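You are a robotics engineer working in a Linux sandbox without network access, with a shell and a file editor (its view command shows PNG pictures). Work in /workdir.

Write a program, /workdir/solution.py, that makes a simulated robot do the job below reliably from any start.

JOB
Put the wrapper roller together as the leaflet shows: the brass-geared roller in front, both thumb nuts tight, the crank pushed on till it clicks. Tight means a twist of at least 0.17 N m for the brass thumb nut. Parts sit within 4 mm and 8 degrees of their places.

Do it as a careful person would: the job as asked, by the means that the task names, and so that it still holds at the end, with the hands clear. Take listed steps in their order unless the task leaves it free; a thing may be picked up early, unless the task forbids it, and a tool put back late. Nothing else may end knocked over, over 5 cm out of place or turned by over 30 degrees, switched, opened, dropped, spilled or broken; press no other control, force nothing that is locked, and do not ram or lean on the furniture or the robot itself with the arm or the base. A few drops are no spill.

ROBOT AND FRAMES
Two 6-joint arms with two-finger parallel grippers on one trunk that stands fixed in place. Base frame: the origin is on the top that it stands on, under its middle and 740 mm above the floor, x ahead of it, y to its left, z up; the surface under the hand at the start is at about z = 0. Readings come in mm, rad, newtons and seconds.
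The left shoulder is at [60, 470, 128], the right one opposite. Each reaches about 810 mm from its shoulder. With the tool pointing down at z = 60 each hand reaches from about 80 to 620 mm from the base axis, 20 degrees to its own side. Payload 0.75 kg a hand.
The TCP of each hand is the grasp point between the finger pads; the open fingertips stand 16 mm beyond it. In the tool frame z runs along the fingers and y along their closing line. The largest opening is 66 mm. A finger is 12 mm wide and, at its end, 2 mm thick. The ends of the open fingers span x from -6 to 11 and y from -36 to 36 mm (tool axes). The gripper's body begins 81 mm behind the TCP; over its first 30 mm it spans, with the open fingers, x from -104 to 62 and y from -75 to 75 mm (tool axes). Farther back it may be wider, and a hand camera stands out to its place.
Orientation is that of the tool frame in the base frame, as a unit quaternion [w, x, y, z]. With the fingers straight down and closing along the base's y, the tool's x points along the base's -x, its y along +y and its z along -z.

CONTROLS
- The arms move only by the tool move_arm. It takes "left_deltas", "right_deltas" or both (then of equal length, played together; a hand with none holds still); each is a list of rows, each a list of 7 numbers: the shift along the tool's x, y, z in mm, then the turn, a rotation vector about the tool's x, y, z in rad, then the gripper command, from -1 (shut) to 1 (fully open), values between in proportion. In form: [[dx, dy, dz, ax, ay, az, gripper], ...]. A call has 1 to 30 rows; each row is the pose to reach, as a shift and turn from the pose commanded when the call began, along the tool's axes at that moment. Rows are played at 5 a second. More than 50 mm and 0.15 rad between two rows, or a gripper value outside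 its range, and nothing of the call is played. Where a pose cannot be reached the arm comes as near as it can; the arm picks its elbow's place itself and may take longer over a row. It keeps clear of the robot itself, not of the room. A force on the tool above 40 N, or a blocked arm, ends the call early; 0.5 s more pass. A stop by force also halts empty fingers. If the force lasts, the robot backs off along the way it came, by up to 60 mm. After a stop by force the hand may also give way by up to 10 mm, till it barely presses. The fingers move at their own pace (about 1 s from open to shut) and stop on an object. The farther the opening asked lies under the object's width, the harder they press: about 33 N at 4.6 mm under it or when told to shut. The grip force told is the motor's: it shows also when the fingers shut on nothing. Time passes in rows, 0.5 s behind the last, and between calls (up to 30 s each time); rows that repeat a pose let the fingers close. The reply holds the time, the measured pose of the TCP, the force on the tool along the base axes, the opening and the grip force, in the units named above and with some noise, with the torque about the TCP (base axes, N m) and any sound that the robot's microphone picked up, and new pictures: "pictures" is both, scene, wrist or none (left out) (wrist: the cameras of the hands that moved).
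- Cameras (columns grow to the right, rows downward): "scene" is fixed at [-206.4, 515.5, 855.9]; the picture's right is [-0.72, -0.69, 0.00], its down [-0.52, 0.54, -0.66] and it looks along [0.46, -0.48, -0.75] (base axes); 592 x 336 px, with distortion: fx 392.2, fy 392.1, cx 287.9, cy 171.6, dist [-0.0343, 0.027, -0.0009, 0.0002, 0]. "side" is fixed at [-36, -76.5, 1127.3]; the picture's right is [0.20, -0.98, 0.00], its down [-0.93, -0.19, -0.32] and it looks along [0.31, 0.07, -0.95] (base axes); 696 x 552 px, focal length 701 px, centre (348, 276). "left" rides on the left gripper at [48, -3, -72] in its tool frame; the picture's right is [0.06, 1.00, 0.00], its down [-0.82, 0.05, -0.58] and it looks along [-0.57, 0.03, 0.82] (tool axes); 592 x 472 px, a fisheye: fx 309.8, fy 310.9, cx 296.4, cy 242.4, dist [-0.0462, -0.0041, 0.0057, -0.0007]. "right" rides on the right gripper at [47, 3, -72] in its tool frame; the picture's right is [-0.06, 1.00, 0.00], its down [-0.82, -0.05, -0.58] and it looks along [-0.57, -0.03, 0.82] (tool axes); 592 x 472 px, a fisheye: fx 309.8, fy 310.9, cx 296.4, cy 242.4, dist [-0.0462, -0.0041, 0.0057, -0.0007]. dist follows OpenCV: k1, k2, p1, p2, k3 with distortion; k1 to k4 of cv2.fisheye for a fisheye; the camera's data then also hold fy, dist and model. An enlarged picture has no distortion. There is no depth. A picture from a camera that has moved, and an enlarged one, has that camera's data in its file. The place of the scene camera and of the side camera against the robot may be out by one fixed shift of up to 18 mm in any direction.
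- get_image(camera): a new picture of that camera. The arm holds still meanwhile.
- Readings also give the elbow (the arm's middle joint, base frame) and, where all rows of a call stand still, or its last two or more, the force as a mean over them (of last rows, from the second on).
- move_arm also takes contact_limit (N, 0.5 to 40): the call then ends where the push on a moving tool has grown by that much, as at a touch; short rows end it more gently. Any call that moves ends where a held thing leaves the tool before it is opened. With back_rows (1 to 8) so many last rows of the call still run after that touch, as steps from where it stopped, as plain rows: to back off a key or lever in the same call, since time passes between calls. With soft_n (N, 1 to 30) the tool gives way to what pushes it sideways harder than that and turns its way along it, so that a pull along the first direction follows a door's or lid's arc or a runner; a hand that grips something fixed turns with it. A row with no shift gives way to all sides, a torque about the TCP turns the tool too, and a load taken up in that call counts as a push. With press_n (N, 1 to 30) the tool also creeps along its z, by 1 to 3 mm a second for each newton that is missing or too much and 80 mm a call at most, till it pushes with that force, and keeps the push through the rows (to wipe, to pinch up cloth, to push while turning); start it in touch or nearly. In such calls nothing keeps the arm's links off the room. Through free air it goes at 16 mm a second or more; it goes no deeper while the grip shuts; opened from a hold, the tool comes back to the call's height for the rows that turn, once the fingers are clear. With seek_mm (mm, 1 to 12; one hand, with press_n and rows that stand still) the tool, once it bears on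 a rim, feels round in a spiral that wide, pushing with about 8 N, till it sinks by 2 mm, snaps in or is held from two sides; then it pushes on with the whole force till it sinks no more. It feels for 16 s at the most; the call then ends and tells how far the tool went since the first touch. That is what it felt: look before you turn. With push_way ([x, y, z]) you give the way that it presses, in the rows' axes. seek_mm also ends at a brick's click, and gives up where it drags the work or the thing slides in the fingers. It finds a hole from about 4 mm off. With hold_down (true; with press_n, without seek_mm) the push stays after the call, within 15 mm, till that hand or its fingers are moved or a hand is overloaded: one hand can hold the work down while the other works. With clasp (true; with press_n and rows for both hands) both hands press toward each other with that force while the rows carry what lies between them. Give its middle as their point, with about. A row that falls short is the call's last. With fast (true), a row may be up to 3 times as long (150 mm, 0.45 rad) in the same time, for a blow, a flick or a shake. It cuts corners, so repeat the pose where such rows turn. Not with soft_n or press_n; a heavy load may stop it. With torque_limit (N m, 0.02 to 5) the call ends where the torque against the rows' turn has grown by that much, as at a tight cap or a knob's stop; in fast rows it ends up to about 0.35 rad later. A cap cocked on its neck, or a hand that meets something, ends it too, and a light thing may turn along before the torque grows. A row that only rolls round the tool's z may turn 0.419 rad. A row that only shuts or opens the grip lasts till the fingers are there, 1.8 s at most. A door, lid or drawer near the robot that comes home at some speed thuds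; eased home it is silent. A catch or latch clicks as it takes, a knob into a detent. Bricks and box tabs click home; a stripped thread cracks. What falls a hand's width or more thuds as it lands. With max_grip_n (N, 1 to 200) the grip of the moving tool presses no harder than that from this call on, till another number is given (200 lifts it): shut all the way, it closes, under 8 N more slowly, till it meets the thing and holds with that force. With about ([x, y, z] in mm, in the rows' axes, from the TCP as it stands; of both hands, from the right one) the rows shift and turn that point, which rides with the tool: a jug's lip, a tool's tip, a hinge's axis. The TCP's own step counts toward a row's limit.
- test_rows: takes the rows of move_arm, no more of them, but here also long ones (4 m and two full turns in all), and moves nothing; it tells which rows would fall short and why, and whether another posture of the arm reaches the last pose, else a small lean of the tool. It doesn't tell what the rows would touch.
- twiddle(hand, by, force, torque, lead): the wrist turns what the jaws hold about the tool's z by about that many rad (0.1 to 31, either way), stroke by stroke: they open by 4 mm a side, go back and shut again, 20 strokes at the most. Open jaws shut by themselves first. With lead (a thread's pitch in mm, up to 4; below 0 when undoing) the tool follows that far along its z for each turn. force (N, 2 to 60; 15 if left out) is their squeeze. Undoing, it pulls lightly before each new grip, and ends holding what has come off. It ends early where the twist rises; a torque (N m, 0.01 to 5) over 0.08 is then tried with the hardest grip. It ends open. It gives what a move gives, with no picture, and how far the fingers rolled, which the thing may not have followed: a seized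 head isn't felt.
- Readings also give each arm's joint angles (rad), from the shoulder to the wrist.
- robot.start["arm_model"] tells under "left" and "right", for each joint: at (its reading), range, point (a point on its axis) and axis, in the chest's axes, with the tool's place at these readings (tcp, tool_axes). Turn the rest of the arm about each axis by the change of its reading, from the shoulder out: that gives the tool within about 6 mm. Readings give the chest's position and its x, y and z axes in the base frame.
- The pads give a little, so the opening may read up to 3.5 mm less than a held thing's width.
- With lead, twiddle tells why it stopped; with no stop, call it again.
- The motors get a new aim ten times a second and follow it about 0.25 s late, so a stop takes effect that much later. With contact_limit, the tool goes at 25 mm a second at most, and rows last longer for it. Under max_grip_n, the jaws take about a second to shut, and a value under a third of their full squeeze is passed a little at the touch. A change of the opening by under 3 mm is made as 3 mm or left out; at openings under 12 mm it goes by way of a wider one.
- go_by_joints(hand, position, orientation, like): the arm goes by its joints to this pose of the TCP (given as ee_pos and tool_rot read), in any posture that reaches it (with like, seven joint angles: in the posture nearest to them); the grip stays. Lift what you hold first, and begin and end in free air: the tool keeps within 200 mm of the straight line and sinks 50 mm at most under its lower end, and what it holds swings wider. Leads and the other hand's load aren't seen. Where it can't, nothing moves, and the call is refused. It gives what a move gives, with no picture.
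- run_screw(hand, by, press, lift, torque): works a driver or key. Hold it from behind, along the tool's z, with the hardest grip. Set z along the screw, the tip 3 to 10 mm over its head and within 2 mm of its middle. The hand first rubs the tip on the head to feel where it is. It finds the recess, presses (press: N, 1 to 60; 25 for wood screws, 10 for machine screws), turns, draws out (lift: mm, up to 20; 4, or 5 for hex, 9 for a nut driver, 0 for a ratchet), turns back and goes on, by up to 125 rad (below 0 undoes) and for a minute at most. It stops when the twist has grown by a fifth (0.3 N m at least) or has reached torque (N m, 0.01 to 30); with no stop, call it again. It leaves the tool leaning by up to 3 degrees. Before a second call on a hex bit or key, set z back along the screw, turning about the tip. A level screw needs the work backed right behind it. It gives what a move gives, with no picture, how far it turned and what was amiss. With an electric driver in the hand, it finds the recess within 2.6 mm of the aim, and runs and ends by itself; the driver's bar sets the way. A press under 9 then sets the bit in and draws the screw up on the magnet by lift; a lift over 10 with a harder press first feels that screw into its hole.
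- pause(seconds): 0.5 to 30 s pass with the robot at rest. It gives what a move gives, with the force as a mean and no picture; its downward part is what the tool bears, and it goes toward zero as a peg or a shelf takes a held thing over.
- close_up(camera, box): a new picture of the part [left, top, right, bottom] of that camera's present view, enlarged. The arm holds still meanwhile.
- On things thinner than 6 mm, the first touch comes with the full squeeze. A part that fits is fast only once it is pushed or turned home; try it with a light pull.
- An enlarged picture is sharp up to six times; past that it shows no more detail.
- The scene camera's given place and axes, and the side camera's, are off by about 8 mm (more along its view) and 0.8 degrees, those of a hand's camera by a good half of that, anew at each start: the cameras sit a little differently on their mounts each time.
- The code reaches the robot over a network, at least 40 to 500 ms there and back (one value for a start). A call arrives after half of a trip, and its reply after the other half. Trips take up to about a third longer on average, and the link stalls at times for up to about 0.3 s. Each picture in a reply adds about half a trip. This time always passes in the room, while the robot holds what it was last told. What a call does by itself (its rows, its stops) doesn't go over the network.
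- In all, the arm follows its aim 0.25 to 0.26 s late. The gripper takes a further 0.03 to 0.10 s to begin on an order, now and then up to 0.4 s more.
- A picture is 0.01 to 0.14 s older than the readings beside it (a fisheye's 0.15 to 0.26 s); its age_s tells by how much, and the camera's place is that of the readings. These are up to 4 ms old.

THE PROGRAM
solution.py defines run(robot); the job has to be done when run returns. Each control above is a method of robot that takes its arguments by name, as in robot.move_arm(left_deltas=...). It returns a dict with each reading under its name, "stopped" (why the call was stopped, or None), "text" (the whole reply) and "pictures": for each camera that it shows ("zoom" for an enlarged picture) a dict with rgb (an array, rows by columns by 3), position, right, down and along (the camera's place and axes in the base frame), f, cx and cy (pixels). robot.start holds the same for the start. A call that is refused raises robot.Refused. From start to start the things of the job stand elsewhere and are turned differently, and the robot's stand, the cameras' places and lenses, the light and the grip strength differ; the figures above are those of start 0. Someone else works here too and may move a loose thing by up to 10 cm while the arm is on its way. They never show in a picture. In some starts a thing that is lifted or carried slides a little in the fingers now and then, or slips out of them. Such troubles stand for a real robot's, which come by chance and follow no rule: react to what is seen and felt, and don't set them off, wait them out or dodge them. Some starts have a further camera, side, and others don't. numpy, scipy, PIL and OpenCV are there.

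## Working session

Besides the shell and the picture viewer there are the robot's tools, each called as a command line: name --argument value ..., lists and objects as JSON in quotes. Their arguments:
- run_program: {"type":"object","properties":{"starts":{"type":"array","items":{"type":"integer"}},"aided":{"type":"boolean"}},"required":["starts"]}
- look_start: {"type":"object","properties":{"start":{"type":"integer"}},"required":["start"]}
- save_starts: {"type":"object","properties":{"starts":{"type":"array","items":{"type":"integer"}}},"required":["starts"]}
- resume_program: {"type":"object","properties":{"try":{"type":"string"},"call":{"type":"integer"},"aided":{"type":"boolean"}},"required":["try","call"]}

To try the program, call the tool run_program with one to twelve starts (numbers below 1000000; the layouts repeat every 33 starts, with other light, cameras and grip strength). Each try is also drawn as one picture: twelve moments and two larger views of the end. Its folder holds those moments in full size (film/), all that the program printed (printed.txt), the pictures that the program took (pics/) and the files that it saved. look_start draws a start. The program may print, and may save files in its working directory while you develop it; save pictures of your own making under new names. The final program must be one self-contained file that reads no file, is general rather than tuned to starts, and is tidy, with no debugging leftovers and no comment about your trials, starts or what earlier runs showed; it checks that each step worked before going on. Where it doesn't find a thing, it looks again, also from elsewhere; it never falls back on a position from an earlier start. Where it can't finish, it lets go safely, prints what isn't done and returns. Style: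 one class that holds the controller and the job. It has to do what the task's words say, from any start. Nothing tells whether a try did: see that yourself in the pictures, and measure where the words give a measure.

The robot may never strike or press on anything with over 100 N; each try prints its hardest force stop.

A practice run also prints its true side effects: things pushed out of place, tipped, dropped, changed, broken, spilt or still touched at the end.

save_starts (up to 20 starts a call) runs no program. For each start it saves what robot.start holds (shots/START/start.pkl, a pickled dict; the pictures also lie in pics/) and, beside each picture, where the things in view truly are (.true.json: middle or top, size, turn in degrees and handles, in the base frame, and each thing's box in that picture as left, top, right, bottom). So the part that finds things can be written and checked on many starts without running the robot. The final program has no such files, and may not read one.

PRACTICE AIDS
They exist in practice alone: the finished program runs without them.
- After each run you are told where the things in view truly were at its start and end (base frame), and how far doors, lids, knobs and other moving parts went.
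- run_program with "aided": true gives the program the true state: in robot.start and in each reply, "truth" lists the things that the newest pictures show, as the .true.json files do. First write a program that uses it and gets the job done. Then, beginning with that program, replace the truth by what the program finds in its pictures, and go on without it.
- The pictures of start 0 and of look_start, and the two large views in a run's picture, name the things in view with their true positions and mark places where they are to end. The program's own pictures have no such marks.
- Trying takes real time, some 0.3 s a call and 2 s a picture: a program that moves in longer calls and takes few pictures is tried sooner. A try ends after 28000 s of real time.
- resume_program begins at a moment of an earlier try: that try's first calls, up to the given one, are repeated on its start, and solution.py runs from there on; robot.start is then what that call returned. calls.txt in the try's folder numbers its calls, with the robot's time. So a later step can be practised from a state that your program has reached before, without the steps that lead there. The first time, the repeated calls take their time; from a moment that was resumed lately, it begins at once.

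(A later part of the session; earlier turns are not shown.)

View /workdir/runs/061_start423/film.png

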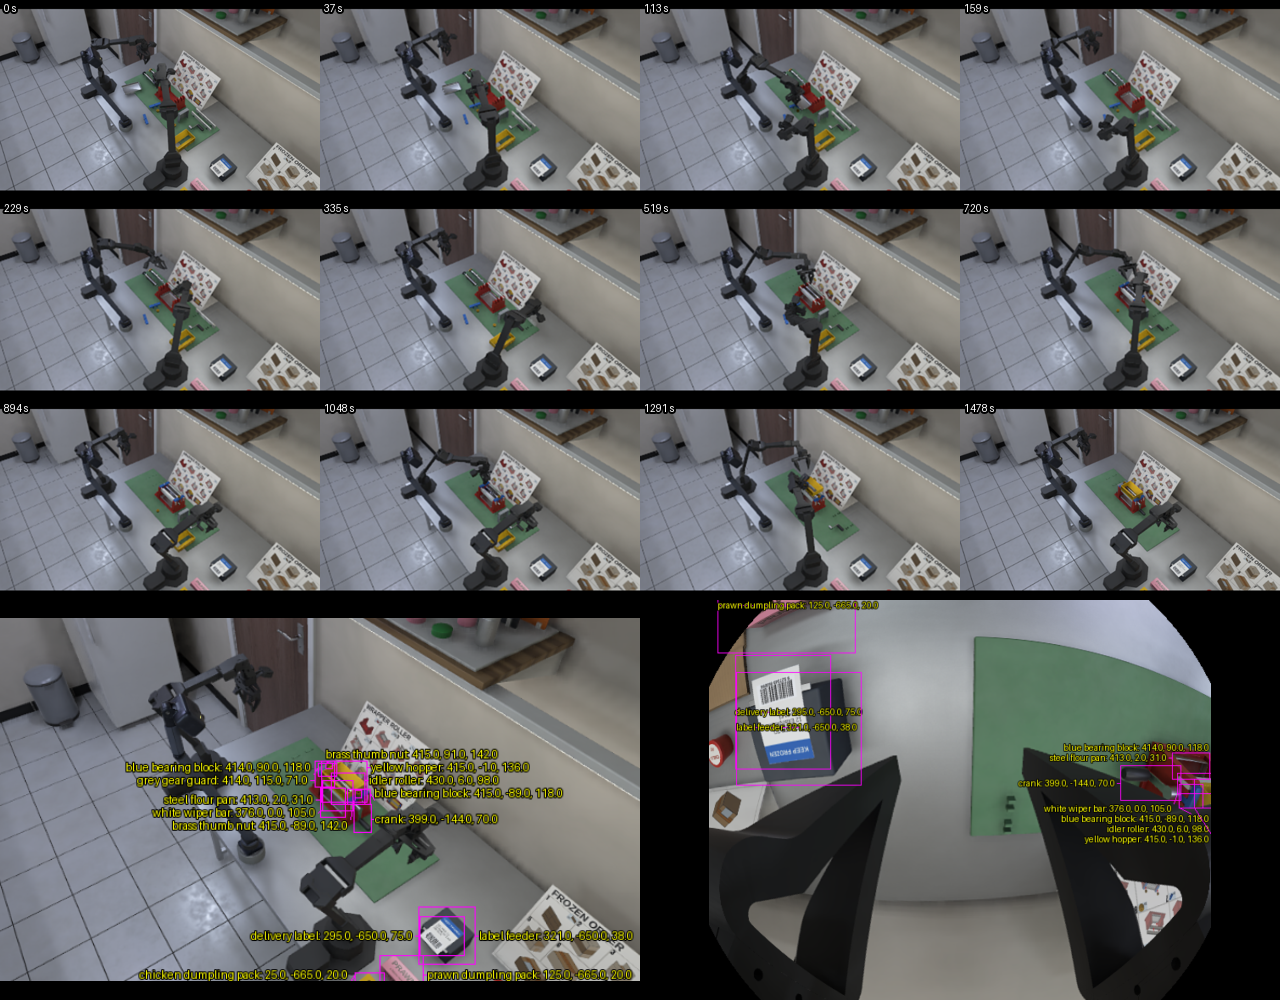

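View /workdir/runs/061_start416/film.png

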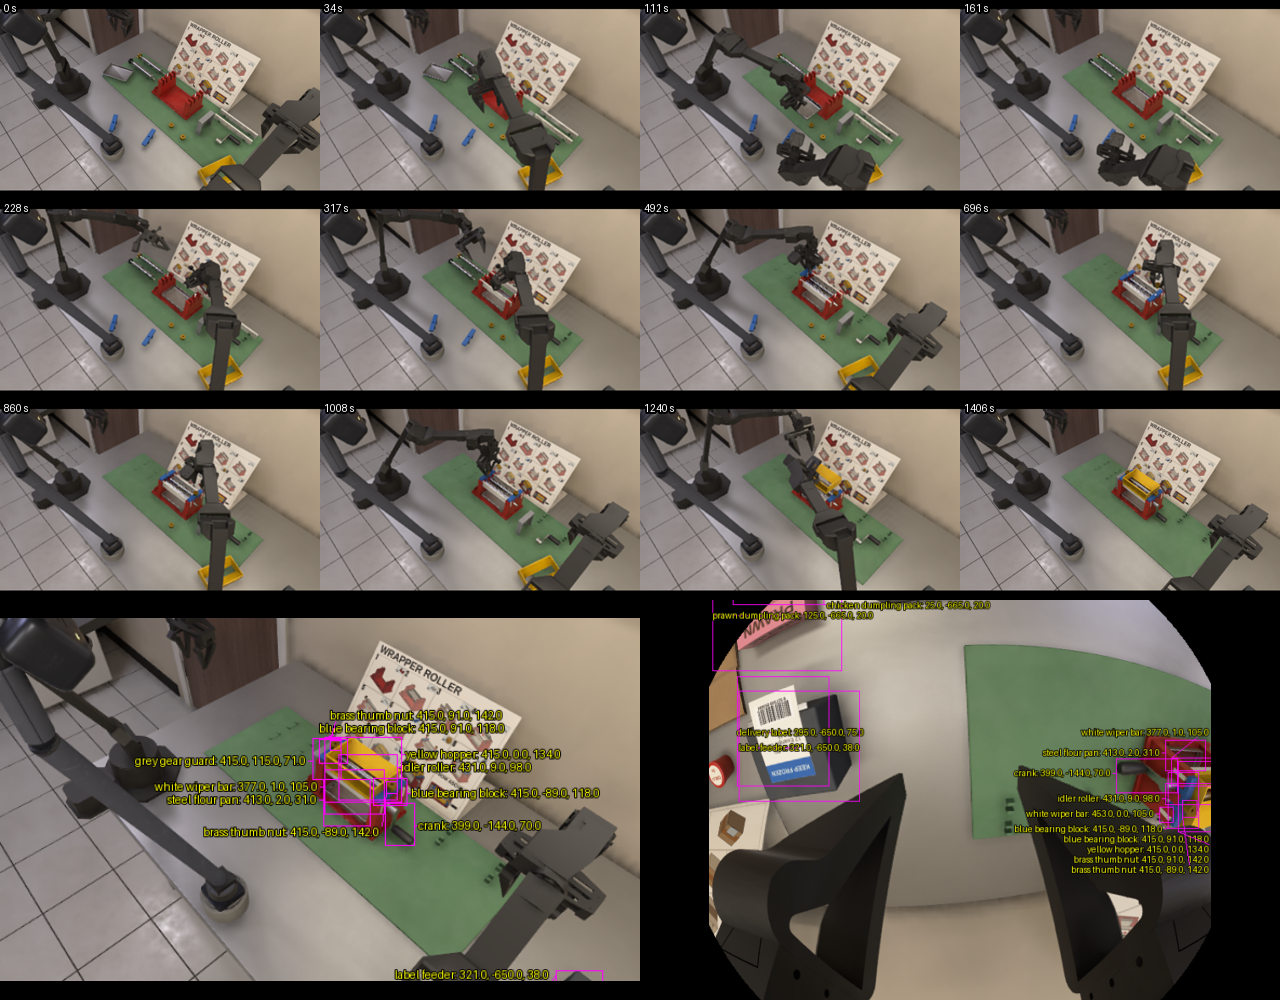

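```bash
cd /workdir && cmp solution.py final_061.py && echo same && wc -l solution.py && python3 -c "import solution; print(solution.run)" && ls && grep -n "def " solution.py | head -150
```

```text
same
2117 solution.py
<function run at 0x7f6a6bfeb740>
final_039.py
final_049.py
final_057.py
final_061.py
pics
runs
shots
solution.py
src
src_036
src_038
src_042
src_044
src_048
src_057b
start0
tools
v
18:def unit(v):
23:def turn(vector):
27:def turn_of(matrix):
31:def pose(place=(0, 0, 0), axes=np.eye(3)):
37:def inverse(m):
41:def apply(m, points):
45:def moved(m, shift):
49:def step(twist):
53:def twist_of(m):
57:def adjoint(m):
62:def spread(mm, degrees):
69:def box(xs, ys, zs):
73:def prism(profile, ys):
78:def ring(axis, at, radius, centre=(0, 0, 0), sides=32):
84:def barrel(axis, profile, centre=(0, 0, 0), sides=32):
89:def rounded(x, y, radius, z):
96:def depth_in(form, points):
102:def shape(solids, marks=(), colour=None, pitch=1.5):
152:def first_hit(form, origin, rays):
166:def clearance(bodies, others, enough=20.0):
188:def lowest(form, place):
200:def frame_solids():
214:def holder_solids():
221:def finger_solids(side):
230:def finger_place(side, gap):
247:def hand_bodies(tool, gap):
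258:def grasps(point, closing, toward, depth, width, leans, cost=0.0):
270:def fan(most, stride=15):
274:def turns_about(axis, degrees):
278:def kind(name, form, holds, seats, alike, tumbles, route, slack, **particulars):
297:def pan_kind():
305:def bar_kind():
314:def roller_kind(name, end, x, gear_colour):
324:def block_kind():
335:def nut_kind():
347:def guard_kind():
357:def hopper_kind():
369:def crank_kind():
394:def ramp(value, low, high):
398:def likeness(colour, rgb):
419:def pixels(view, points):
438:def in_picture(view, spots, margin=2):
446:def sample(image, spots):
451:def camera_in(picture):
456:def make_view(picture, carrier, mount=np.eye(4), blinds=()):
465:def camera_of(view):
469:def hit_distance(view, rays, things, blinds=True):
480:def visible_edges(view, thing, others, spacing):
502:def find_edges(edges, reach):
530:def edge_slopes(edges, holder):
538:def belief(holder, mean, covariance, base=None):
543:def fit(views, things, beliefs, reaches=(12, 5, 3), screens=(), spacing=5):
605:def refit(views, thing, screens, starts, doubt, good=0.8, reaches=(24, 12, 5, 3), spacing=5):
624:def ground(board, points, margin=0):
630:def free_range(view, screens):
643:def search_area(views, board, low, high, screens=()):
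651:def layer(area, level):
679:def template(sort, rest):
699:def propped(sort):
712:def matches(area, sort, rests):
716:    def mean_at(points, keys):
742:def resting(sort, place, board):
761:def tumbled(sort, place):
769:def overlaps(form, place, others):
781:def tint_share(views, thing, screens=()):
809:def forward(hand, q):
823:def joints_for(hand, tool):
835:def jacobian(hand, q):
841:def pointing(heading, lean=0.0, roll=0.0):
846:def along_z(start, way):
859:def own_foot(hand):
863:def link_bodies(hand, q):
883:def foot_shift(arm):
887:def true_tool(arm, q):
892:def nearest_readings(arm, tool):
898:def readings_for(arm, tool):
904:def error_slopes(arm, q):
928:def strain(q):
933:def flat(place):
938:def apart(one, other, lever=40.0):
944:def aimed(axes, target, distance):
949:def seated(sort, seat, place):
959:def between(one, other, share):
966:    def __init__(self, robot):
976:    def note(self, reply):
993:    def fade(arm, amount):
1000:    def tool(arm):
1003:    def other(self, arm):
1008:    def synchronise(self, arm):
1019:    def halted(arm):
1023:    def play(self, arm, commands, pace=1.0, **options):
1047:    def follow(self, arm, path, pace=1.0, learn=0.0):
1060:    def reach(self, arm, tool):
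1066:    def line(self, arm, tool, pace=0.6, learn=0.0):
1072:    def settle(self, arm, tool, way, within=0.8, points=((0, 0, 0),), tries=7):
1086:    def relax(self, arm):
1091:    def push(self, arm, tool, way, most):
1106:    def roll(self, arm, angle, stride=0.4, **options):
1120:    def set_fingers(self, arm, opening):
1126:    def bodies(self, arm, tool, gap=None, held=True):
1131:    def obstacles(self, without=()):
1139:    def room_for(self, arm, q, obstacles):
1146:    def raised(self, arm, q, height):
1153:    def travel(self, arm, goal, margin=12.0):
1180:    def home(arm):
1183:    def park(self, arm):
1189:    def look(self, *arms):
1203:    def calibrate_camera(self, arm, views):
1224:    def carrier_belief(view):
1229:    def study(self, views, things=(), beliefs=(), reaches=(12, 5, 3), learn=True):
1244:    def place_frame(self, place):
1251:    def find_frame(self, view):
1265:    def check_frame(self):
1284:    def set_gauge(self, views, sightings):
1297:    def centre_gauge(self):
1306:    def fixed_screens(self):
1309:    def lying_guesses(self, area, sort):
1314:    def propped_guesses(self, area, sort):
1322:    def candidate(self, views, sort, place, is_propped=False, instead_of=None):
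1334:    def sort_out_nut(self, views, nut):
1341:    def expected(self, thing):
1347:    def search(self, area, sort, count, anyhow):
1361:    def overlook(self, arm, target, heading, distance=340.0):
1373:    def survey(self, turned=0):
1379:    def first_sight(self):
1391:    def get_bearings(self):
1404:    def take_stock(self, views, bounds, lost=None):
1418:    def access(self, arm, hold, place, route, obstacles, play):
1448:    def seat_targets(self, sort):
1458:    def delivery(self, arm, hold, targets, obstacles, limit=np.inf):
1473:    def spot_targets(self, thing, obstacles, go_on=True):
1476:        def can_take(place, options):
1506:    def choose(self, thing, targets, obstacles):
1519:    def plan(self, thing, choose, may_mount=True):
1533:    def refit(self, views, thing, starts, doubt, **options):
1537:    def sort_out_bar(self, views, bar, expected, span=120):
1545:    def inspect(self, thing, arms):
1566:    def check_hold(self, arm, watched=False):
1581:    def post_lookout(self, arm, tools):
1612:    def forget(self, thing):
1617:    def look_round(self, arm, point):
1623:    def locate(self, sort):
1644:    def hover(self, arm, tool, thing):
1653:    def take(self, thing):
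1687:    def check_grip(arm):
1691:    def tool_for(self, arm, target, offset):
1696:    def align(self, arm, target, offset, way, watched):
1709:    def advance(self, arm, tool, enough, stride=5.0, lag=7.5, ease=False):
1738:    def centre_bar(self, arm, seat):
1748:    def shake_down(self, arm, pan, tool):
```

```bash
cd /workdir; ls tools runs | head -120
```

```text
runs:
002_start1
005_start0
006_start1
007_start1
008_start23
009_start10
009_start2
009_start4
010_start4
011_start4
012_start0
012_start25
012_start5
012_start9
013_start0
014_start0
015_start0
016_start5
017_start5
018_start5
019_start5
020_start12
020_start5
021_start12
021_start5
022_start12
022_start5
023_start12
023_start5
024_start12
024_start3
025_start3
026_start3
027_start3
028_start0
028_start1
028_start2
028_start9
029_start0
029_start2
029_start7
029_start8
030_start7
031_start7
032_start7
033_start7
034_start7
035_start7
036_start1
036_start10
036_start11
036_start12
036_start13
036_start14
036_start15
036_start3
036_start4
036_start5
036_start6
036_start9
037_start4
038_start11
038_start4
038_start5
038_start9
039_start118
039_start99
040_start118
041_start118
041_start134
041_start138
041_start140
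041_start142
041_start145
041_start146
041_start147
041_start157
041_start158
042_start142
043_start138
043_start145
043_start148
043_start149
043_start150
043_start152
043_start153
043_start154
043_start155
043_start175
044_start198
044_start199
044_start201
044_start205
044_start210
044_start222
044_start225
044_start226
044_start227
044_start228
044_start229
044_start230
045_start225
046_start225
047_start227
048_start229
049_start332
049_start334
049_start335
049_start336
049_start338
049_start339
049_start340
049_start341
049_start349
049_start355
049_start356
050_start336
051_start336
052_start336
```

```bash
cd /workdir && sed -n 1760,2117p solution.py
```

```text
            self.refit(views, pan, [seat], spread(3, 4))
            uphill, _, rise = apply(inverse(seat) @ pan.pose, -60 * Z) + 60 * Z
            if abs(uphill) + rise < 3:
                break
            ways = [-np.sign(uphill)]

    def release(self, arm, opening, shake=False):
        """Opens the fingers and draws them off the part; with shake, they first shake it down."""
        thing, tool = arm.held, self.tool(arm)
        if apart(true_tool(arm, arm.goal), tool) > 2.5:
            self.relax(arm)
        thing.pose, arm.held = tool @ arm.hold, None
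        if shake:
            self.shake_down(arm, thing, tool)
        self.set_fingers(arm, opening)
        if thing.sort.rise:
            self.line(arm, moved(tool, Z * thing.sort.rise), 0.3)
        self.line(arm, self.hover(arm, tool, thing), 0.3)

    def deliver(self, arm):
        """Takes the held part to its target, lets go of it there and looks how it lies.

        A part that twice wouldn't go in is taken to be the other way round, if it looks the same like that."""
        if arm.tries == 2:
            arm.hold = arm.hold @ arm.held.sort.twins[-1]
        thing, hold = arm.held, SimpleNamespace(**{**vars(arm.grasp), 'tool': inverse(arm.hold)})
        leave = self.plan(thing, functools.partial(self.delivery, arm, hold), arm.tries < 4)
        if leave is None:
            raise RuntimeError(f'there is no place for the {thing.sort.name}')
        target, way = leave.target, -unit(leave.target.route[-1])
        arm.tries += 1
        tools = [self.tool_for(arm, target, offset) for offset in target.route]
        if apart(self.tool(arm), tools[0]) > 15:
            self.park(self.other(arm))
        self.travel(arm, self.reach(arm, tools[0]))
        end = self.tool_for(arm, target, -way * leave.drop)
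        watched = self.post_lookout(arm, [end, end @ pose(-Z * 55), *tools])
        arm.way_out = list(tools[:1])
        for k, (offset, onward) in enumerate(zip(target.route, [*target.route[1:], 0 * way])):
            if k and self.advance(arm, self.tool_for(arm, target, offset), 4, 8, ease=thing.sort is PAN) > 4:
                raise RuntimeError(f'the {thing.sort.name} was held up on its way')
            self.align(arm, target, offset, unit(onward - offset), watched)
            arm.way_out.insert(0, self.tool(arm))
        enough = np.inf if target.seat is None else max(4, target.drop - leave.drop)
        short = self.advance(arm, self.tool_for(arm, target, -way * (leave.drop or -1)), enough)
        if thing.sort is CRANK and target.seat is not None and short < 10:
            short = self.push(arm, self.tool_for(arm, target, 0 * way), way, 12)
        if short > enough:
            raise RuntimeError(f'the {thing.sort.name} did not go in')
        if thing.sort is BAR and target.seat is not None and watched:
            self.centre_bar(arm, target.seat)
        arm.way_out = []
        self.frame.covariance = self.frame.covariance + FRAME_DOUBT * (target.seat is not None)
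        self.release(arm, leave.opening, thing.sort is PAN and target.seat is not None)
        self.set_fingers(arm, WIDEST)
        if target.seat is None:
            if not self.inspect(thing, self.arms if watched else [arm]):
                self.forget(thing)
        elif thing.sort is CRANK:
            thing.seat = target.seat
        else:
            self.confirm(thing, target.seat, arm, watched)

    def in_seat(self, thing, seat, arms):
        """Whether pictures show a part in a seat about as well as anywhere near; leaves it where they show it best."""
        views, sort = self.look(*arms), thing.sort
        self.study(views, learn=False)
        place, way = self.frame.pose @ seat, self.frame.pose[:3, :3] @ unit(sort.route[-1])
        self.refit(views, thing, [moved(place, way * rise) for rise in (0, 6, 12, 20, 28)], spread(3, 4), good=1)
        free, free_pose = thing.support, thing.pose
        self.refit(views, thing, [place], SEAT_DOUBT, reaches=(8, 5, 3))
        if thing.support < free - 0.12 or not seated(sort, place, thing.pose):
            thing.support, thing.pose = free, free_pose
        if sort is BAR:
            self.sort_out_bar(views, thing, place, 400)
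        sure = sort is not BAR or thing.ends > 0.35
        self.study(views, [thing], [belief(thing, thing.pose, spread(0.2, 0.1))], (3,))
        return sure and thing.support > 0.5 and seated(sort, place, thing.pose)

    def confirm(self, thing, seat, arm, watched):
        """Looks, if need be from two heights, whether a part that was let go is in its seat, and notes that."""
        arms = [arm, self.other(arm)] if watched else [arm]
        thing.seat = None
        if not self.in_seat(thing, seat, arms):
            self.follow(arm, [self.raised(arm, arm.q, 60)], 0.6)
            if not self.in_seat(thing, seat, arms):
                if thing.support < 0.5:
                    self.forget(thing)
                raise RuntimeError(f'the {thing.sort.name} is not in its seat')
        thing.seat = inverse(self.frame.pose) @ thing.pose

    # ------------------------------------------------------------ the bars, which nothing holds lengthwise

    def bars(self):
        """The bars, the one that is farthest off the middle of its slots first."""
        return sorted((thing for thing in self.things if thing.sort is BAR), key=lambda bar: -abs(bar.seat[1, 3]))

    def bars_centred(self):
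        """Looks at both ends of the bars; True if neither is so far off the middle that sliding it is worth while."""
        views = [self.overlook(arm, apply(self.frame.pose, (0, -SIGN[arm.hand] * 102, CHEEK_TOP - 10)),
                               SIGN[arm.hand] * 50, 210) for arm in self.arms]
        views = [view for view in views if view]
        for view in views:
            self.study([view])
        self.study(views, learn=False)
        for bar in self.bars():
            seat = pose((np.sign(bar.seat[0, 3]) * BAR_X, 0, BAR_Z))
            bar.pose = self.frame.pose @ seat
            self.sort_out_bar(views, bar, bar.pose)
            off = (inverse(self.frame.pose) @ bar.pose)[1, 3] if bar.ends > 0.35 else bar.seat[1, 3]
            bar.seat = moved(seat, Y * off)
        self.place_frame(self.frame.pose)
        return abs(self.bars()[0].seat[1, 3]) < 1.7 + 0.35 * self.slides

    def slide_bar(self):
        """Pinches the upper edge of the bar that is farthest off the middle and slides it back in its slots."""
        bar, self.slides = self.bars()[0], self.slides + 1
        options = [(*self.access(arm, hold, bar.pose, [], self.obstacles([bar]), (14, 10)), arm, hold)
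                   for arm in self.arms for hold in EDGE_HOLDS]
        _, opening, arm, hold = min(options, key=lambda option: option[0] + option[3].cost)
        if opening is None:
            raise RuntimeError('no hand can slide the bar')
        self.park(self.other(arm))
        arm.opening = opening
        self.travel(arm, self.reach(arm, self.hover(arm, bar.pose @ hold.tool, bar)))
        self.study(self.look(arm))
        tool, shift = bar.pose @ hold.tool, -np.clip(bar.seat[1, 3], -8, 8) * bar.pose[:3, 1]
        self.settle(arm, tool @ pose(-Z * 24), tool[:3, 2], 1.3)
        arm.misses.append(tool)
        if self.advance(arm, tool, np.inf, 13, 6) > 4:
            raise RuntimeError('the fingers did not get round the bar')
        try:
            self.set_fingers(arm, 0)
            self.relax(arm)
            self.advance(arm, moved(self.tool(arm), shift), np.inf, 2)
        finally:
            self.set_fingers(arm, opening)
        self.line(arm, moved(self.tool(arm), 12 * Z), 0.3)
        self.line(arm, self.hover(arm, tool, bar), 0.3)

    # ------------------------------------------------------------ the nuts

    def wrench(self, seat):
        """The hand for turning a nut in a seat, and its pose on the frame: as upright as the reach allows, wound back.

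        The fingertips stay well above the block, on which they would catch."""
        middle = apply(self.frame.pose @ seat, 14.5 * Z)
        for lean, arm in itertools.product(range(12), self.arms[::1 if middle[1] > 0 else -1]):
            x, y, _ = middle - SHOULDER[arm.hand]
            tool = pose(middle, pointing(np.arctan2(y, x) / DEG, lean)) @ pose(-9 * Z)
            q = readings_for(arm, tool)
            if q is not None and q[2] > 0.55 and readings_for(arm, tool @ pose(-Z * 15)) is not None:
                q[5] = -SIGN[arm.hand] * WOUND_BACK
                return arm, inverse(self.frame.pose) @ true_tool(arm, q)
        raise RuntimeError('no hand reaches the nut')

    def wind_down(self, arm, hold, rise):
        """Turns a nut that stands so far above its seat in long strokes till it is snug; True once it then stands a
        short stroke with a proof twist."""
        snug, proofs = False, itertools.chain(PROOFS, itertools.repeat(PROOFS[-1]))
        for stroke in range(20):
            tool = moved(self.frame.pose @ hold, Z * max(0.6 * (rise - stroke), 0))
            tool = tool @ pose(axes=turn(Z * 0.12 * (stroke % 3)))
            self.roll(arm, SIGN[arm.hand] * (self.reach(arm, tool)[5] - arm.goal[5]))
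            if stroke and np.linalg.norm((self.tool(arm) - tool)[:2, 3]) > 7:
                return False
            if apart(self.tool(arm), tool) > 2.8:
                self.settle(arm, tool, tool[:3, 2], 1.0, tries=4)
                self.relax(arm)
            self.set_fingers(arm, 0)
            gripped, tight = abs(arm.gap - 22) < 3, False
            if gripped and snug:
                tight, snug = self.roll(arm, 0.6, 0.12, torque_limit=next(proofs)), False
            elif gripped:
                snug = self.roll(arm, STROKE, 0.25, torque_limit=SNUG)
            gripped = abs(arm.gap - 22) < 3 and apart(self.tool(arm), tool, 0) < 8
            self.set_fingers(arm, 38)
            if tight or not gripped:
                return tight
        return False

    def watch_nut(self, nut, seat, arm):
        """Looks how far above a seat a nut stands on its stud; None if the picture doesn't show it there."""
        views, place = self.look(arm), self.frame.pose @ seat
        self.study(views, learn=False)
        starts = [moved(place, Z * rise + shift)
                  for shift in (0 * X, 2 * X, -2 * X, 2 * Y, -2 * Y) for rise in (0, THREAD)]
        self.refit(views, nut, starts, spread((1.5, 1.5, 1), (3, 3, 1)), good=1, reaches=(8, 5, 3))
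        x, y, z = apply(inverse(place) @ nut.pose, 18 * Z) - 18 * Z
        return float(np.clip(z, 0, THREAD)) if nut.support > 0.45 and np.hypot(x, y) < 5 else None

    def tighten(self, nut):
        """Turns a nut down till it stands the proof twist, and looks whether it is down on the block."""
        stud = min(NUT.seats, key=lambda seat: np.linalg.norm(seat[:3, 3] - nut.seat[:3, 3]))
        seat = moved(stud, -Z * THREAD)
        arm, hold = self.wrench(seat)
        self.park(self.other(arm))
        arm.opening = 46
        self.travel(arm, self.reach(arm, self.frame.pose @ hold @ pose(-Z * 15)))
        self.study(self.look(arm))
        proved = self.wind_down(arm, hold, nut.seat[2, 3] - seat[2, 3])
        self.frame.covariance = self.frame.covariance + FRAME_DOUBT
        self.follow(arm, [self.raised(arm, arm.q, 15), self.raised(arm, arm.q, 50)], 0.4)
        self.set_fingers(arm, WIDEST)
        rise = self.watch_nut(nut, seat, arm)
        if rise is None or proved and rise > 2.5:
            self.follow(arm, [self.raised(arm, arm.q, 40)], 0.6)
            rise = self.watch_nut(nut, seat, arm)
        if rise is None and not proved:
            self.forget(nut)
            raise RuntimeError('a nut is not on its stud')
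        nut.seat, nut.tight = moved(seat, Z * (rise or 0)), proved and (rise or 0) <= 2.5
        nut.pose = self.frame.pose @ nut.seat
        if not nut.tight:
            raise RuntimeError('a nut did not get tight')

    # ------------------------------------------------------------ the crank

    def pusher(self, hub, gap):
        """The tool's pose with the fingertips square on to the end of the crank's hub, so far from it."""
        axes = self.frame.pose[:3, :3]
        tips = pose(apply(hub, -HUB_LENGTH * Y) - gap * axes[:, 1], axes @ pointing(90, 90, 90))
        return tips @ pose((-PAD_X, 0, -FINGER_TIP))

    def watch_crank(self, crank, arm):
        """Looks how the crank hangs on the shaft; it swings down and creeps out a little as long as it is loose."""
        views, seat = self.look(arm), self.frame.pose @ CRANK.seats[0]
        self.study(views, learn=False)
        starts = [seat @ hanging for hanging in HANGING[::-1 if self.clicked else 1]]
        starts += [between(seat, self.frame.pose @ crank.seat, share) for share in (0.25, 0.5, 0.75, 1)]
        self.refit(views, crank, starts, spread((1.5, 4, 1.5), (5, 12, 4)))
        x, y, z = apply(inverse(seat) @ crank.pose, -10 * Y)
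        if crank.support < 0.5 or np.hypot(x, z) > 6 or y < -29:
            self.forget(crank)
            raise RuntimeError('the crank is not on the shaft')
        crank.seat = inverse(self.frame.pose) @ crank.pose
        self.study(views, [crank], [belief(crank, crank.pose, spread(1, 1))], (3,))

    def press_home(self, crank):
        """Pushes the crank along the shaft with the fingertips till it clicks, and looks whether it stays there."""
        arm, way = self.arms[1], self.frame.pose[:3, 1]
        self.park(self.other(arm))
        arm.opening = 44
        crank.pose = self.frame.pose @ CRANK.seats[0] @ HANGING[0]
        self.travel(arm, self.reach(arm, self.pusher(crank.pose, 25)), 8)
        self.watch_crank(crank, arm)
        if not self.clicked:
            arm.way_out = [self.tool(arm)]
            self.set_fingers(arm, 9)
            self.settle(arm, self.pusher(crank.pose, 8), way, 0.7)
            self.advance(arm, self.pusher(self.frame.pose @ CRANK.seats[0], 3), np.inf, 4, 3)
            self.push(arm, self.pusher(self.frame.pose @ CRANK.seats[0], 0), way, 36)
            self.frame.covariance = self.frame.covariance + FRAME_DOUBT
            self.line(arm, arm.way_out.pop(), 0.3)
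            self.set_fingers(arm, 44)
            self.watch_crank(crank, arm)
        crank.tight = self.clicked and crank.seat[1, 3] > CRANK.seats[0][1, 3] - 5.5
        if not crank.tight:
            self.clicked = False
            raise RuntimeError('the crank did not click home')

    # ------------------------------------------------------------ the job

    def recover(self):
        """After a step that failed: takes note of what has left the fingers and gets the hands into free air."""
        for arm in self.arms:
            if arm.held and arm.gap < 0.7:
                arm.held.pose = self.tool(arm) @ arm.hold
                self.forget(arm.held)
                arm.held = None
            way_out, arm.way_out = arm.way_out, []
            if not way_out and not arm.held and self.room_for(arm, arm.q, self.obstacles()) < 5:
                way_out = [self.tool(arm) @ pose(-Z * BACK)]
            for tool in way_out:
                if readings_for(arm, tool) is not None:
                    self.line(arm, tool, 0.3)
            for _ in range(5):
                if self.room_for(arm, arm.q, self.obstacles()) < 3:
                    self.follow(arm, [self.raised(arm, arm.q, 25)], 0.3)

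    def unfastened(self):
        """The nuts and the crank that are on their studs or shaft but not yet fast there."""
        return [thing for thing in self.things
                if thing.sort in (NUT, CRANK) and thing.seat is not None and not thing.tight]

    def done(self, sort):
        seats_taken = sum(thing.sort is sort and thing.seat is not None for thing in self.things)
        return seats_taken == len(sort.seats) and not any(thing.sort is sort for thing in self.unfastened())

    def next_step(self, sort):
        arm = next((arm for arm in self.arms if arm.held), None)
        loose = [thing for thing in self.things if thing.sort is sort and thing.seat is None]
        if arm:
            self.deliver(arm)
        elif self.unfastened():
            (self.tighten if sort is NUT else self.press_home)(self.unfastened()[0])
        elif loose and self.last_place is None:
            self.take(max(loose, key=lambda thing: thing.pose[2, 3] > 60))
        else:
            self.locate(sort)

    def persist(self, is_done, work):
        """Repeats work till it is done, going on from however things stand after a mishap."""
        mishaps, shaken = 0, False
        for _ in range(4 * PATIENCE):
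            try:
                if shaken:
                    shaken = False
                    self.recover()
                    if not any(arm.held for arm in self.arms):
                        self.check_frame()
                if is_done():
                    return
                work()
            except (RuntimeError, self.robot.Refused) as error:
                mishaps, shaken = mishaps + 1, True
                if mishaps > PATIENCE:
                    raise
                print('Mishap:', error)
                self.frame.covariance = self.frame.covariance + FRAME_DOUBT
        raise RuntimeError('the work does not get on')

    def mount(self, sort):
        """Gets all parts of a sort into their seats. A roller may shift a bar on its way in, so a check follows."""
        self.persist(functools.partial(self.done, sort), functools.partial(self.next_step, sort))
        if sort is DRIVE:
            self.persist(self.bars_centred, self.slide_bar)

    def withdraw(self):
        """Puts down what a hand still holds and takes both hands away from the work."""
        for arm in self.arms * 2:
            try:
                self.recover()
                if arm.held:
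                    arm.tries = PATIENCE
                    self.deliver(arm)
                self.park(arm)
            except Exception as error:
                print('While withdrawing:', error)

    def run(self):
        try:
            for arm in self.arms:
                self.synchronise(arm)
            for arm in self.arms:
                self.park(arm)
            self.get_bearings()
            for sort in LEAFLET_ORDER:
                self.mount(sort)
        except Exception as error:
            print('Stopped:', error)
        self.withdraw()
        undone = [sort.name for sort in LEAFLET_ORDER if not self.done(sort)]
        print('Not done: ' + ', '.join(undone) if undone else 'The wrapper roller is put together.')


def run(robot):
    WrapperRollerJob(robot).run()
```

```bash
cd /workdir && ls tools src runs/046_start225 runs/061_start409; cat runs/046_start225/printed.txt | head -60; ls runs/046_start225/*.py 2>/dev/null; tail -5 runs/061_start409/calls.txt
```

```text
runs/046_start225:
calls.txt
film
film.png
log.txt
look0512.png
look0637.png
pics
printed.txt
solution.py

runs/061_start409:
calls.txt
film
film.png
pics
printed.txt
solution.py

src:
a_geometry.py
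b_parts.py
c_vision.py
c_wsearch.py
d_arm.py
e_control.py
f_plan.py
g_handle.py

tools:
__pycache__
bartest.py
bartrack.py
bearings.py
bearings_all.py
build.py
dev.py
ed.py
frommark.py
harness.py
lg
lib.py
losttest.py
main_dev.py
main_twist.py
mont.py
offline.py
params.py
parts_param.py
plantest.py
pm.py
resttest.py
searchtest.py
shapefit.py
show.py
sumry
truth.py
unused.py
runs/046_start225/solution.py
786 1410.1 s move_arm
787 1411.5 s move_arm
788 1412.7 s pause
789 1412.9 s get_image
790 1418.1 s move_arm
```

```bash
cd /workdir && grep -l -i "unscrew\|undo" tools/* src/* /tmp/*.py 2>/dev/null; sed -n 960,1125p solution.py
```

```text
tools/main_twist.py
src/g_handle.py
/tmp/built.py
/tmp/built_before.py
/tmp/final.py
/tmp/s.py
    return one @ step(twist_of(inverse(one) @ other) * share)


class WrapperRollerJob:
    """Puts the wrapper roller together. A step that goes wrong raises RuntimeError and is tried anew."""

    def __init__(self, robot):
        self.robot, self.things, self.missed, self.clicked, self.slides = robot, [], [], False, 0
        self.board = self.frame = self.last_place = None
        self.arms = [SimpleNamespace(hand=hand, error=np.zeros(24), doubt=FIRST_DOUBT.copy(), sag=FIRST_SAG,
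                                     q=None, opening=WIDEST, held=None, hold=None, mount=None, way_out=[], misses=[])
                     for hand in HANDS]
        self.note(robot.start)

    # ------------------------------------------------------------ readings

    def note(self, reply):
        """Takes over the readings of a reply; what is known of an arm's local error fades as it moves."""
        self.reply = reply
        self.clicked |= any(sound in str(reply.get('heard')) for sound in ('snap', 'click'))
        for arm in self.arms:
            w, x, y, z = reply[arm.hand + '_tool_rot']
            arm.read = pose(reply[arm.hand + '_ee_pos'], Rotation.from_quat([x, y, z, w]).as_matrix())
            arm.joints, arm.gap = list(reply[arm.hand + '_joint angles']), reply[arm.hand + '_finger_gap']
            q = np.delete(arm.joints, 2)
            slope, miss = jacobian(arm.hand, q)[:3], twist_of(inverse(forward(arm.hand, q)[0]) @ arm.read)[:3]
            q = q + np.linalg.solve(slope.T @ slope + 3e4 * np.eye(6), slope.T @ miss)
            if arm.q is not None:
                self.fade(arm, np.linalg.norm(q - arm.q))
            arm.q = q
        return reply

    @staticmethod
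    def fade(arm, amount):
        keep = np.ones(24)
        keep[LOCAL] = np.exp(-amount)
        arm.error, arm.doubt = arm.error * keep, arm.doubt * np.outer(keep, keep)
        arm.doubt[LOCAL, LOCAL] += (1 - np.exp(-2 * amount)) * LOCAL_DOUBT

    @staticmethod
    def tool(arm):
        return true_tool(arm, arm.q)

    def other(self, arm):
        return self.arms[arm is self.arms[0]]

    # ------------------------------------------------------------ moving

    def synchronise(self, arm):
        """Makes the arm's command known by sending it to where it is; only in free air."""
        x, y, z, w = Rotation.from_matrix(arm.read[:3, :3]).as_quat()
        self.halted(arm)
        try:
            self.note(self.robot.go_by_joints(hand=arm.hand, position=arm.aim[:3, 3].tolist(),
                                              orientation=[float(v) for v in (w, x, y, z)], like=arm.joints))
        except self.robot.Refused:
            pass

    @staticmethod
    def halted(arm):
        """After a stop the command is where the arm stands."""
        arm.aim, arm.command, arm.goal, arm.ways = arm.read, arm.q, arm.q, np.zeros(6)

    def play(self, arm, commands, pace=1.0, **options):
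        """Sends the arm's command through these joint angles; False if the move was stopped."""
        poses, last = [], arm.command
        for q in commands:
            count = int(np.abs(q - last).max() / (0.12 * pace)) + 1
            while True:
                rows = [forward(arm.hand, last + (q - last) * k / count)[0] for k in range(count + 1)]
                steps = np.array([twist_of(inverse(a) @ b) for a, b in zip(rows, rows[1:])]).reshape(-1, 2, 3)
                if np.all(np.linalg.norm(steps, axis=2) < np.array([40, 0.125]) * pace):
                    break
                count += 1
            poses += rows[1:]
            last = q
        while poses:
            rows, poses = poses[:22], poses[22:]
            deltas = [[*twist_of(inverse(arm.aim) @ row).tolist(), float(2 * arm.opening / WIDEST - 1)] for row in rows]
            reply = self.note(self.robot.move_arm(**{arm.hand + '_deltas': deltas}, pictures='none', **options))
            if reply['stopped']:
                self.halted(arm)
                return False
            arm.aim = rows[-1]
        arm.command = last
        return True

    def follow(self, arm, path, pace=1.0, learn=0.0):
        """Takes the joint readings through path; each command leads its joint by its sag and its slack in friction."""
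        commands = []
        for goal in path:
            before, arm.ways = arm.ways, np.sign(goal - arm.goal) * (np.abs(goal - arm.goal) > 0.001)
            if np.any(arm.ways * before < np.abs(arm.ways)):
                commands.append(arm.goal + arm.sag + (0.2 * before + 0.8 * arm.ways) * SLACK)
            commands.append(goal + arm.sag + arm.ways * SLACK)
            arm.goal = goal
        if not self.play(arm, commands, pace):
            raise RuntimeError(f'the {arm.hand} arm was stopped: {self.reply["stopped"]}')
        arm.sag = np.clip(arm.sag + learn * (arm.goal - arm.q), *SAG_LIMITS)

    def reach(self, arm, tool):
        q = nearest_readings(arm, tool)
        if apart(true_tool(arm, q), tool) > 10:
            raise RuntimeError(f'a pose is out of reach of the {arm.hand} arm')
        return q

    def line(self, arm, tool, pace=0.6, learn=0.0):
        """A straight move of the true tool."""
        start = true_tool(arm, arm.goal)
        count = int(apart(start, tool, 100) / 20) + 1
        self.follow(arm, [self.reach(arm, between(start, tool, (k + 1) / count)) for k in range(count)], pace, learn)

    def settle(self, arm, tool, way, within=0.8, points=((0, 0, 0),), tries=7):
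        """Comes to a pose with every joint turning as it will on the way on, till points of the tool are so near
        their lines along that way. Tells how far off they stay."""
        q = self.reach(arm, tool)
        onward = np.linalg.solve(jacobian(arm.hand, q + arm.error[JOINTS]), np.r_[way @ tool[:3, :3], 0, 0, 0])
        ways = np.where(onward > -0.0001, 1, -1)
        for attempt in range(tries):
            self.follow(arm, [q - ways * RUN_UP, q], learn=0.8 if attempt == 0 else 0.5)
            miss = apply(self.tool(arm), points) - apply(tool, points)
            off = np.linalg.norm(miss - 0.65 * np.outer(miss @ way, way), axis=1).max()
            if off <= within:
                break
        return off

    def relax(self, arm):
        """Takes the strain off an arm: its command goes to the middle of the band in which friction holds it."""
        arm.goal, arm.ways = arm.q, np.zeros(6)
        self.play(arm, [arm.q + arm.sag])

    def push(self, arm, tool, way, most):
        """Pushes along a line through a pose, harder and harder up to most newtons, till there is a click or the hand
        strays. Tells how far short of the pose it ends."""
        for force in range(6, most + 1, 3):
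            miss = self.tool(arm)[:3, 3] - tool[:3, 3]
            if self.clicked or miss @ way > 7 or np.linalg.norm(np.cross(miss, way)) > 6:
                break
            q = self.reach(arm, moved(tool, way * (miss @ way)))
            torques = jacobian(arm.hand, q)[:3].T @ (force * way @ tool[:3, :3])
            if not self.play(arm, [q + arm.sag + arm.ways * SLACK + torques / STIFFNESS], 0.3):
                break
        short = (tool[:3, 3] - self.tool(arm)[:3, 3]) @ way
        self.relax(arm)
        return short

    def roll(self, arm, angle, stride=0.4, **options):
        """Turns the hand about its own axis; True if the torque against it stopped the turn."""
        count = int(abs(angle) / stride) + 1
        rows = [[0, 0, 0, 0, 0, angle * (k + 1) / count, float(2 * arm.opening / WIDEST - 1)] for k in range(count)]
        stopped = self.note(self.robot.move_arm(**{arm.hand + '_deltas': rows}, pictures='none', **options))['stopped']
        if stopped:
            self.halted(arm)
            self.relax(arm)
        else:
            change = np.eye(6)[5] * SIGN[arm.hand] * angle
            arm.aim = arm.aim @ pose(axes=turn(Z * angle))
            arm.command, arm.goal = arm.command + change, arm.goal + change
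        return 'torque' in (stopped or '')

    def set_fingers(self, arm, opening):
        arm.opening = float(np.clip(opening, 0, WIDEST))
        self.play(arm, [arm.command])

    # ------------------------------------------------------------ keeping clear
```

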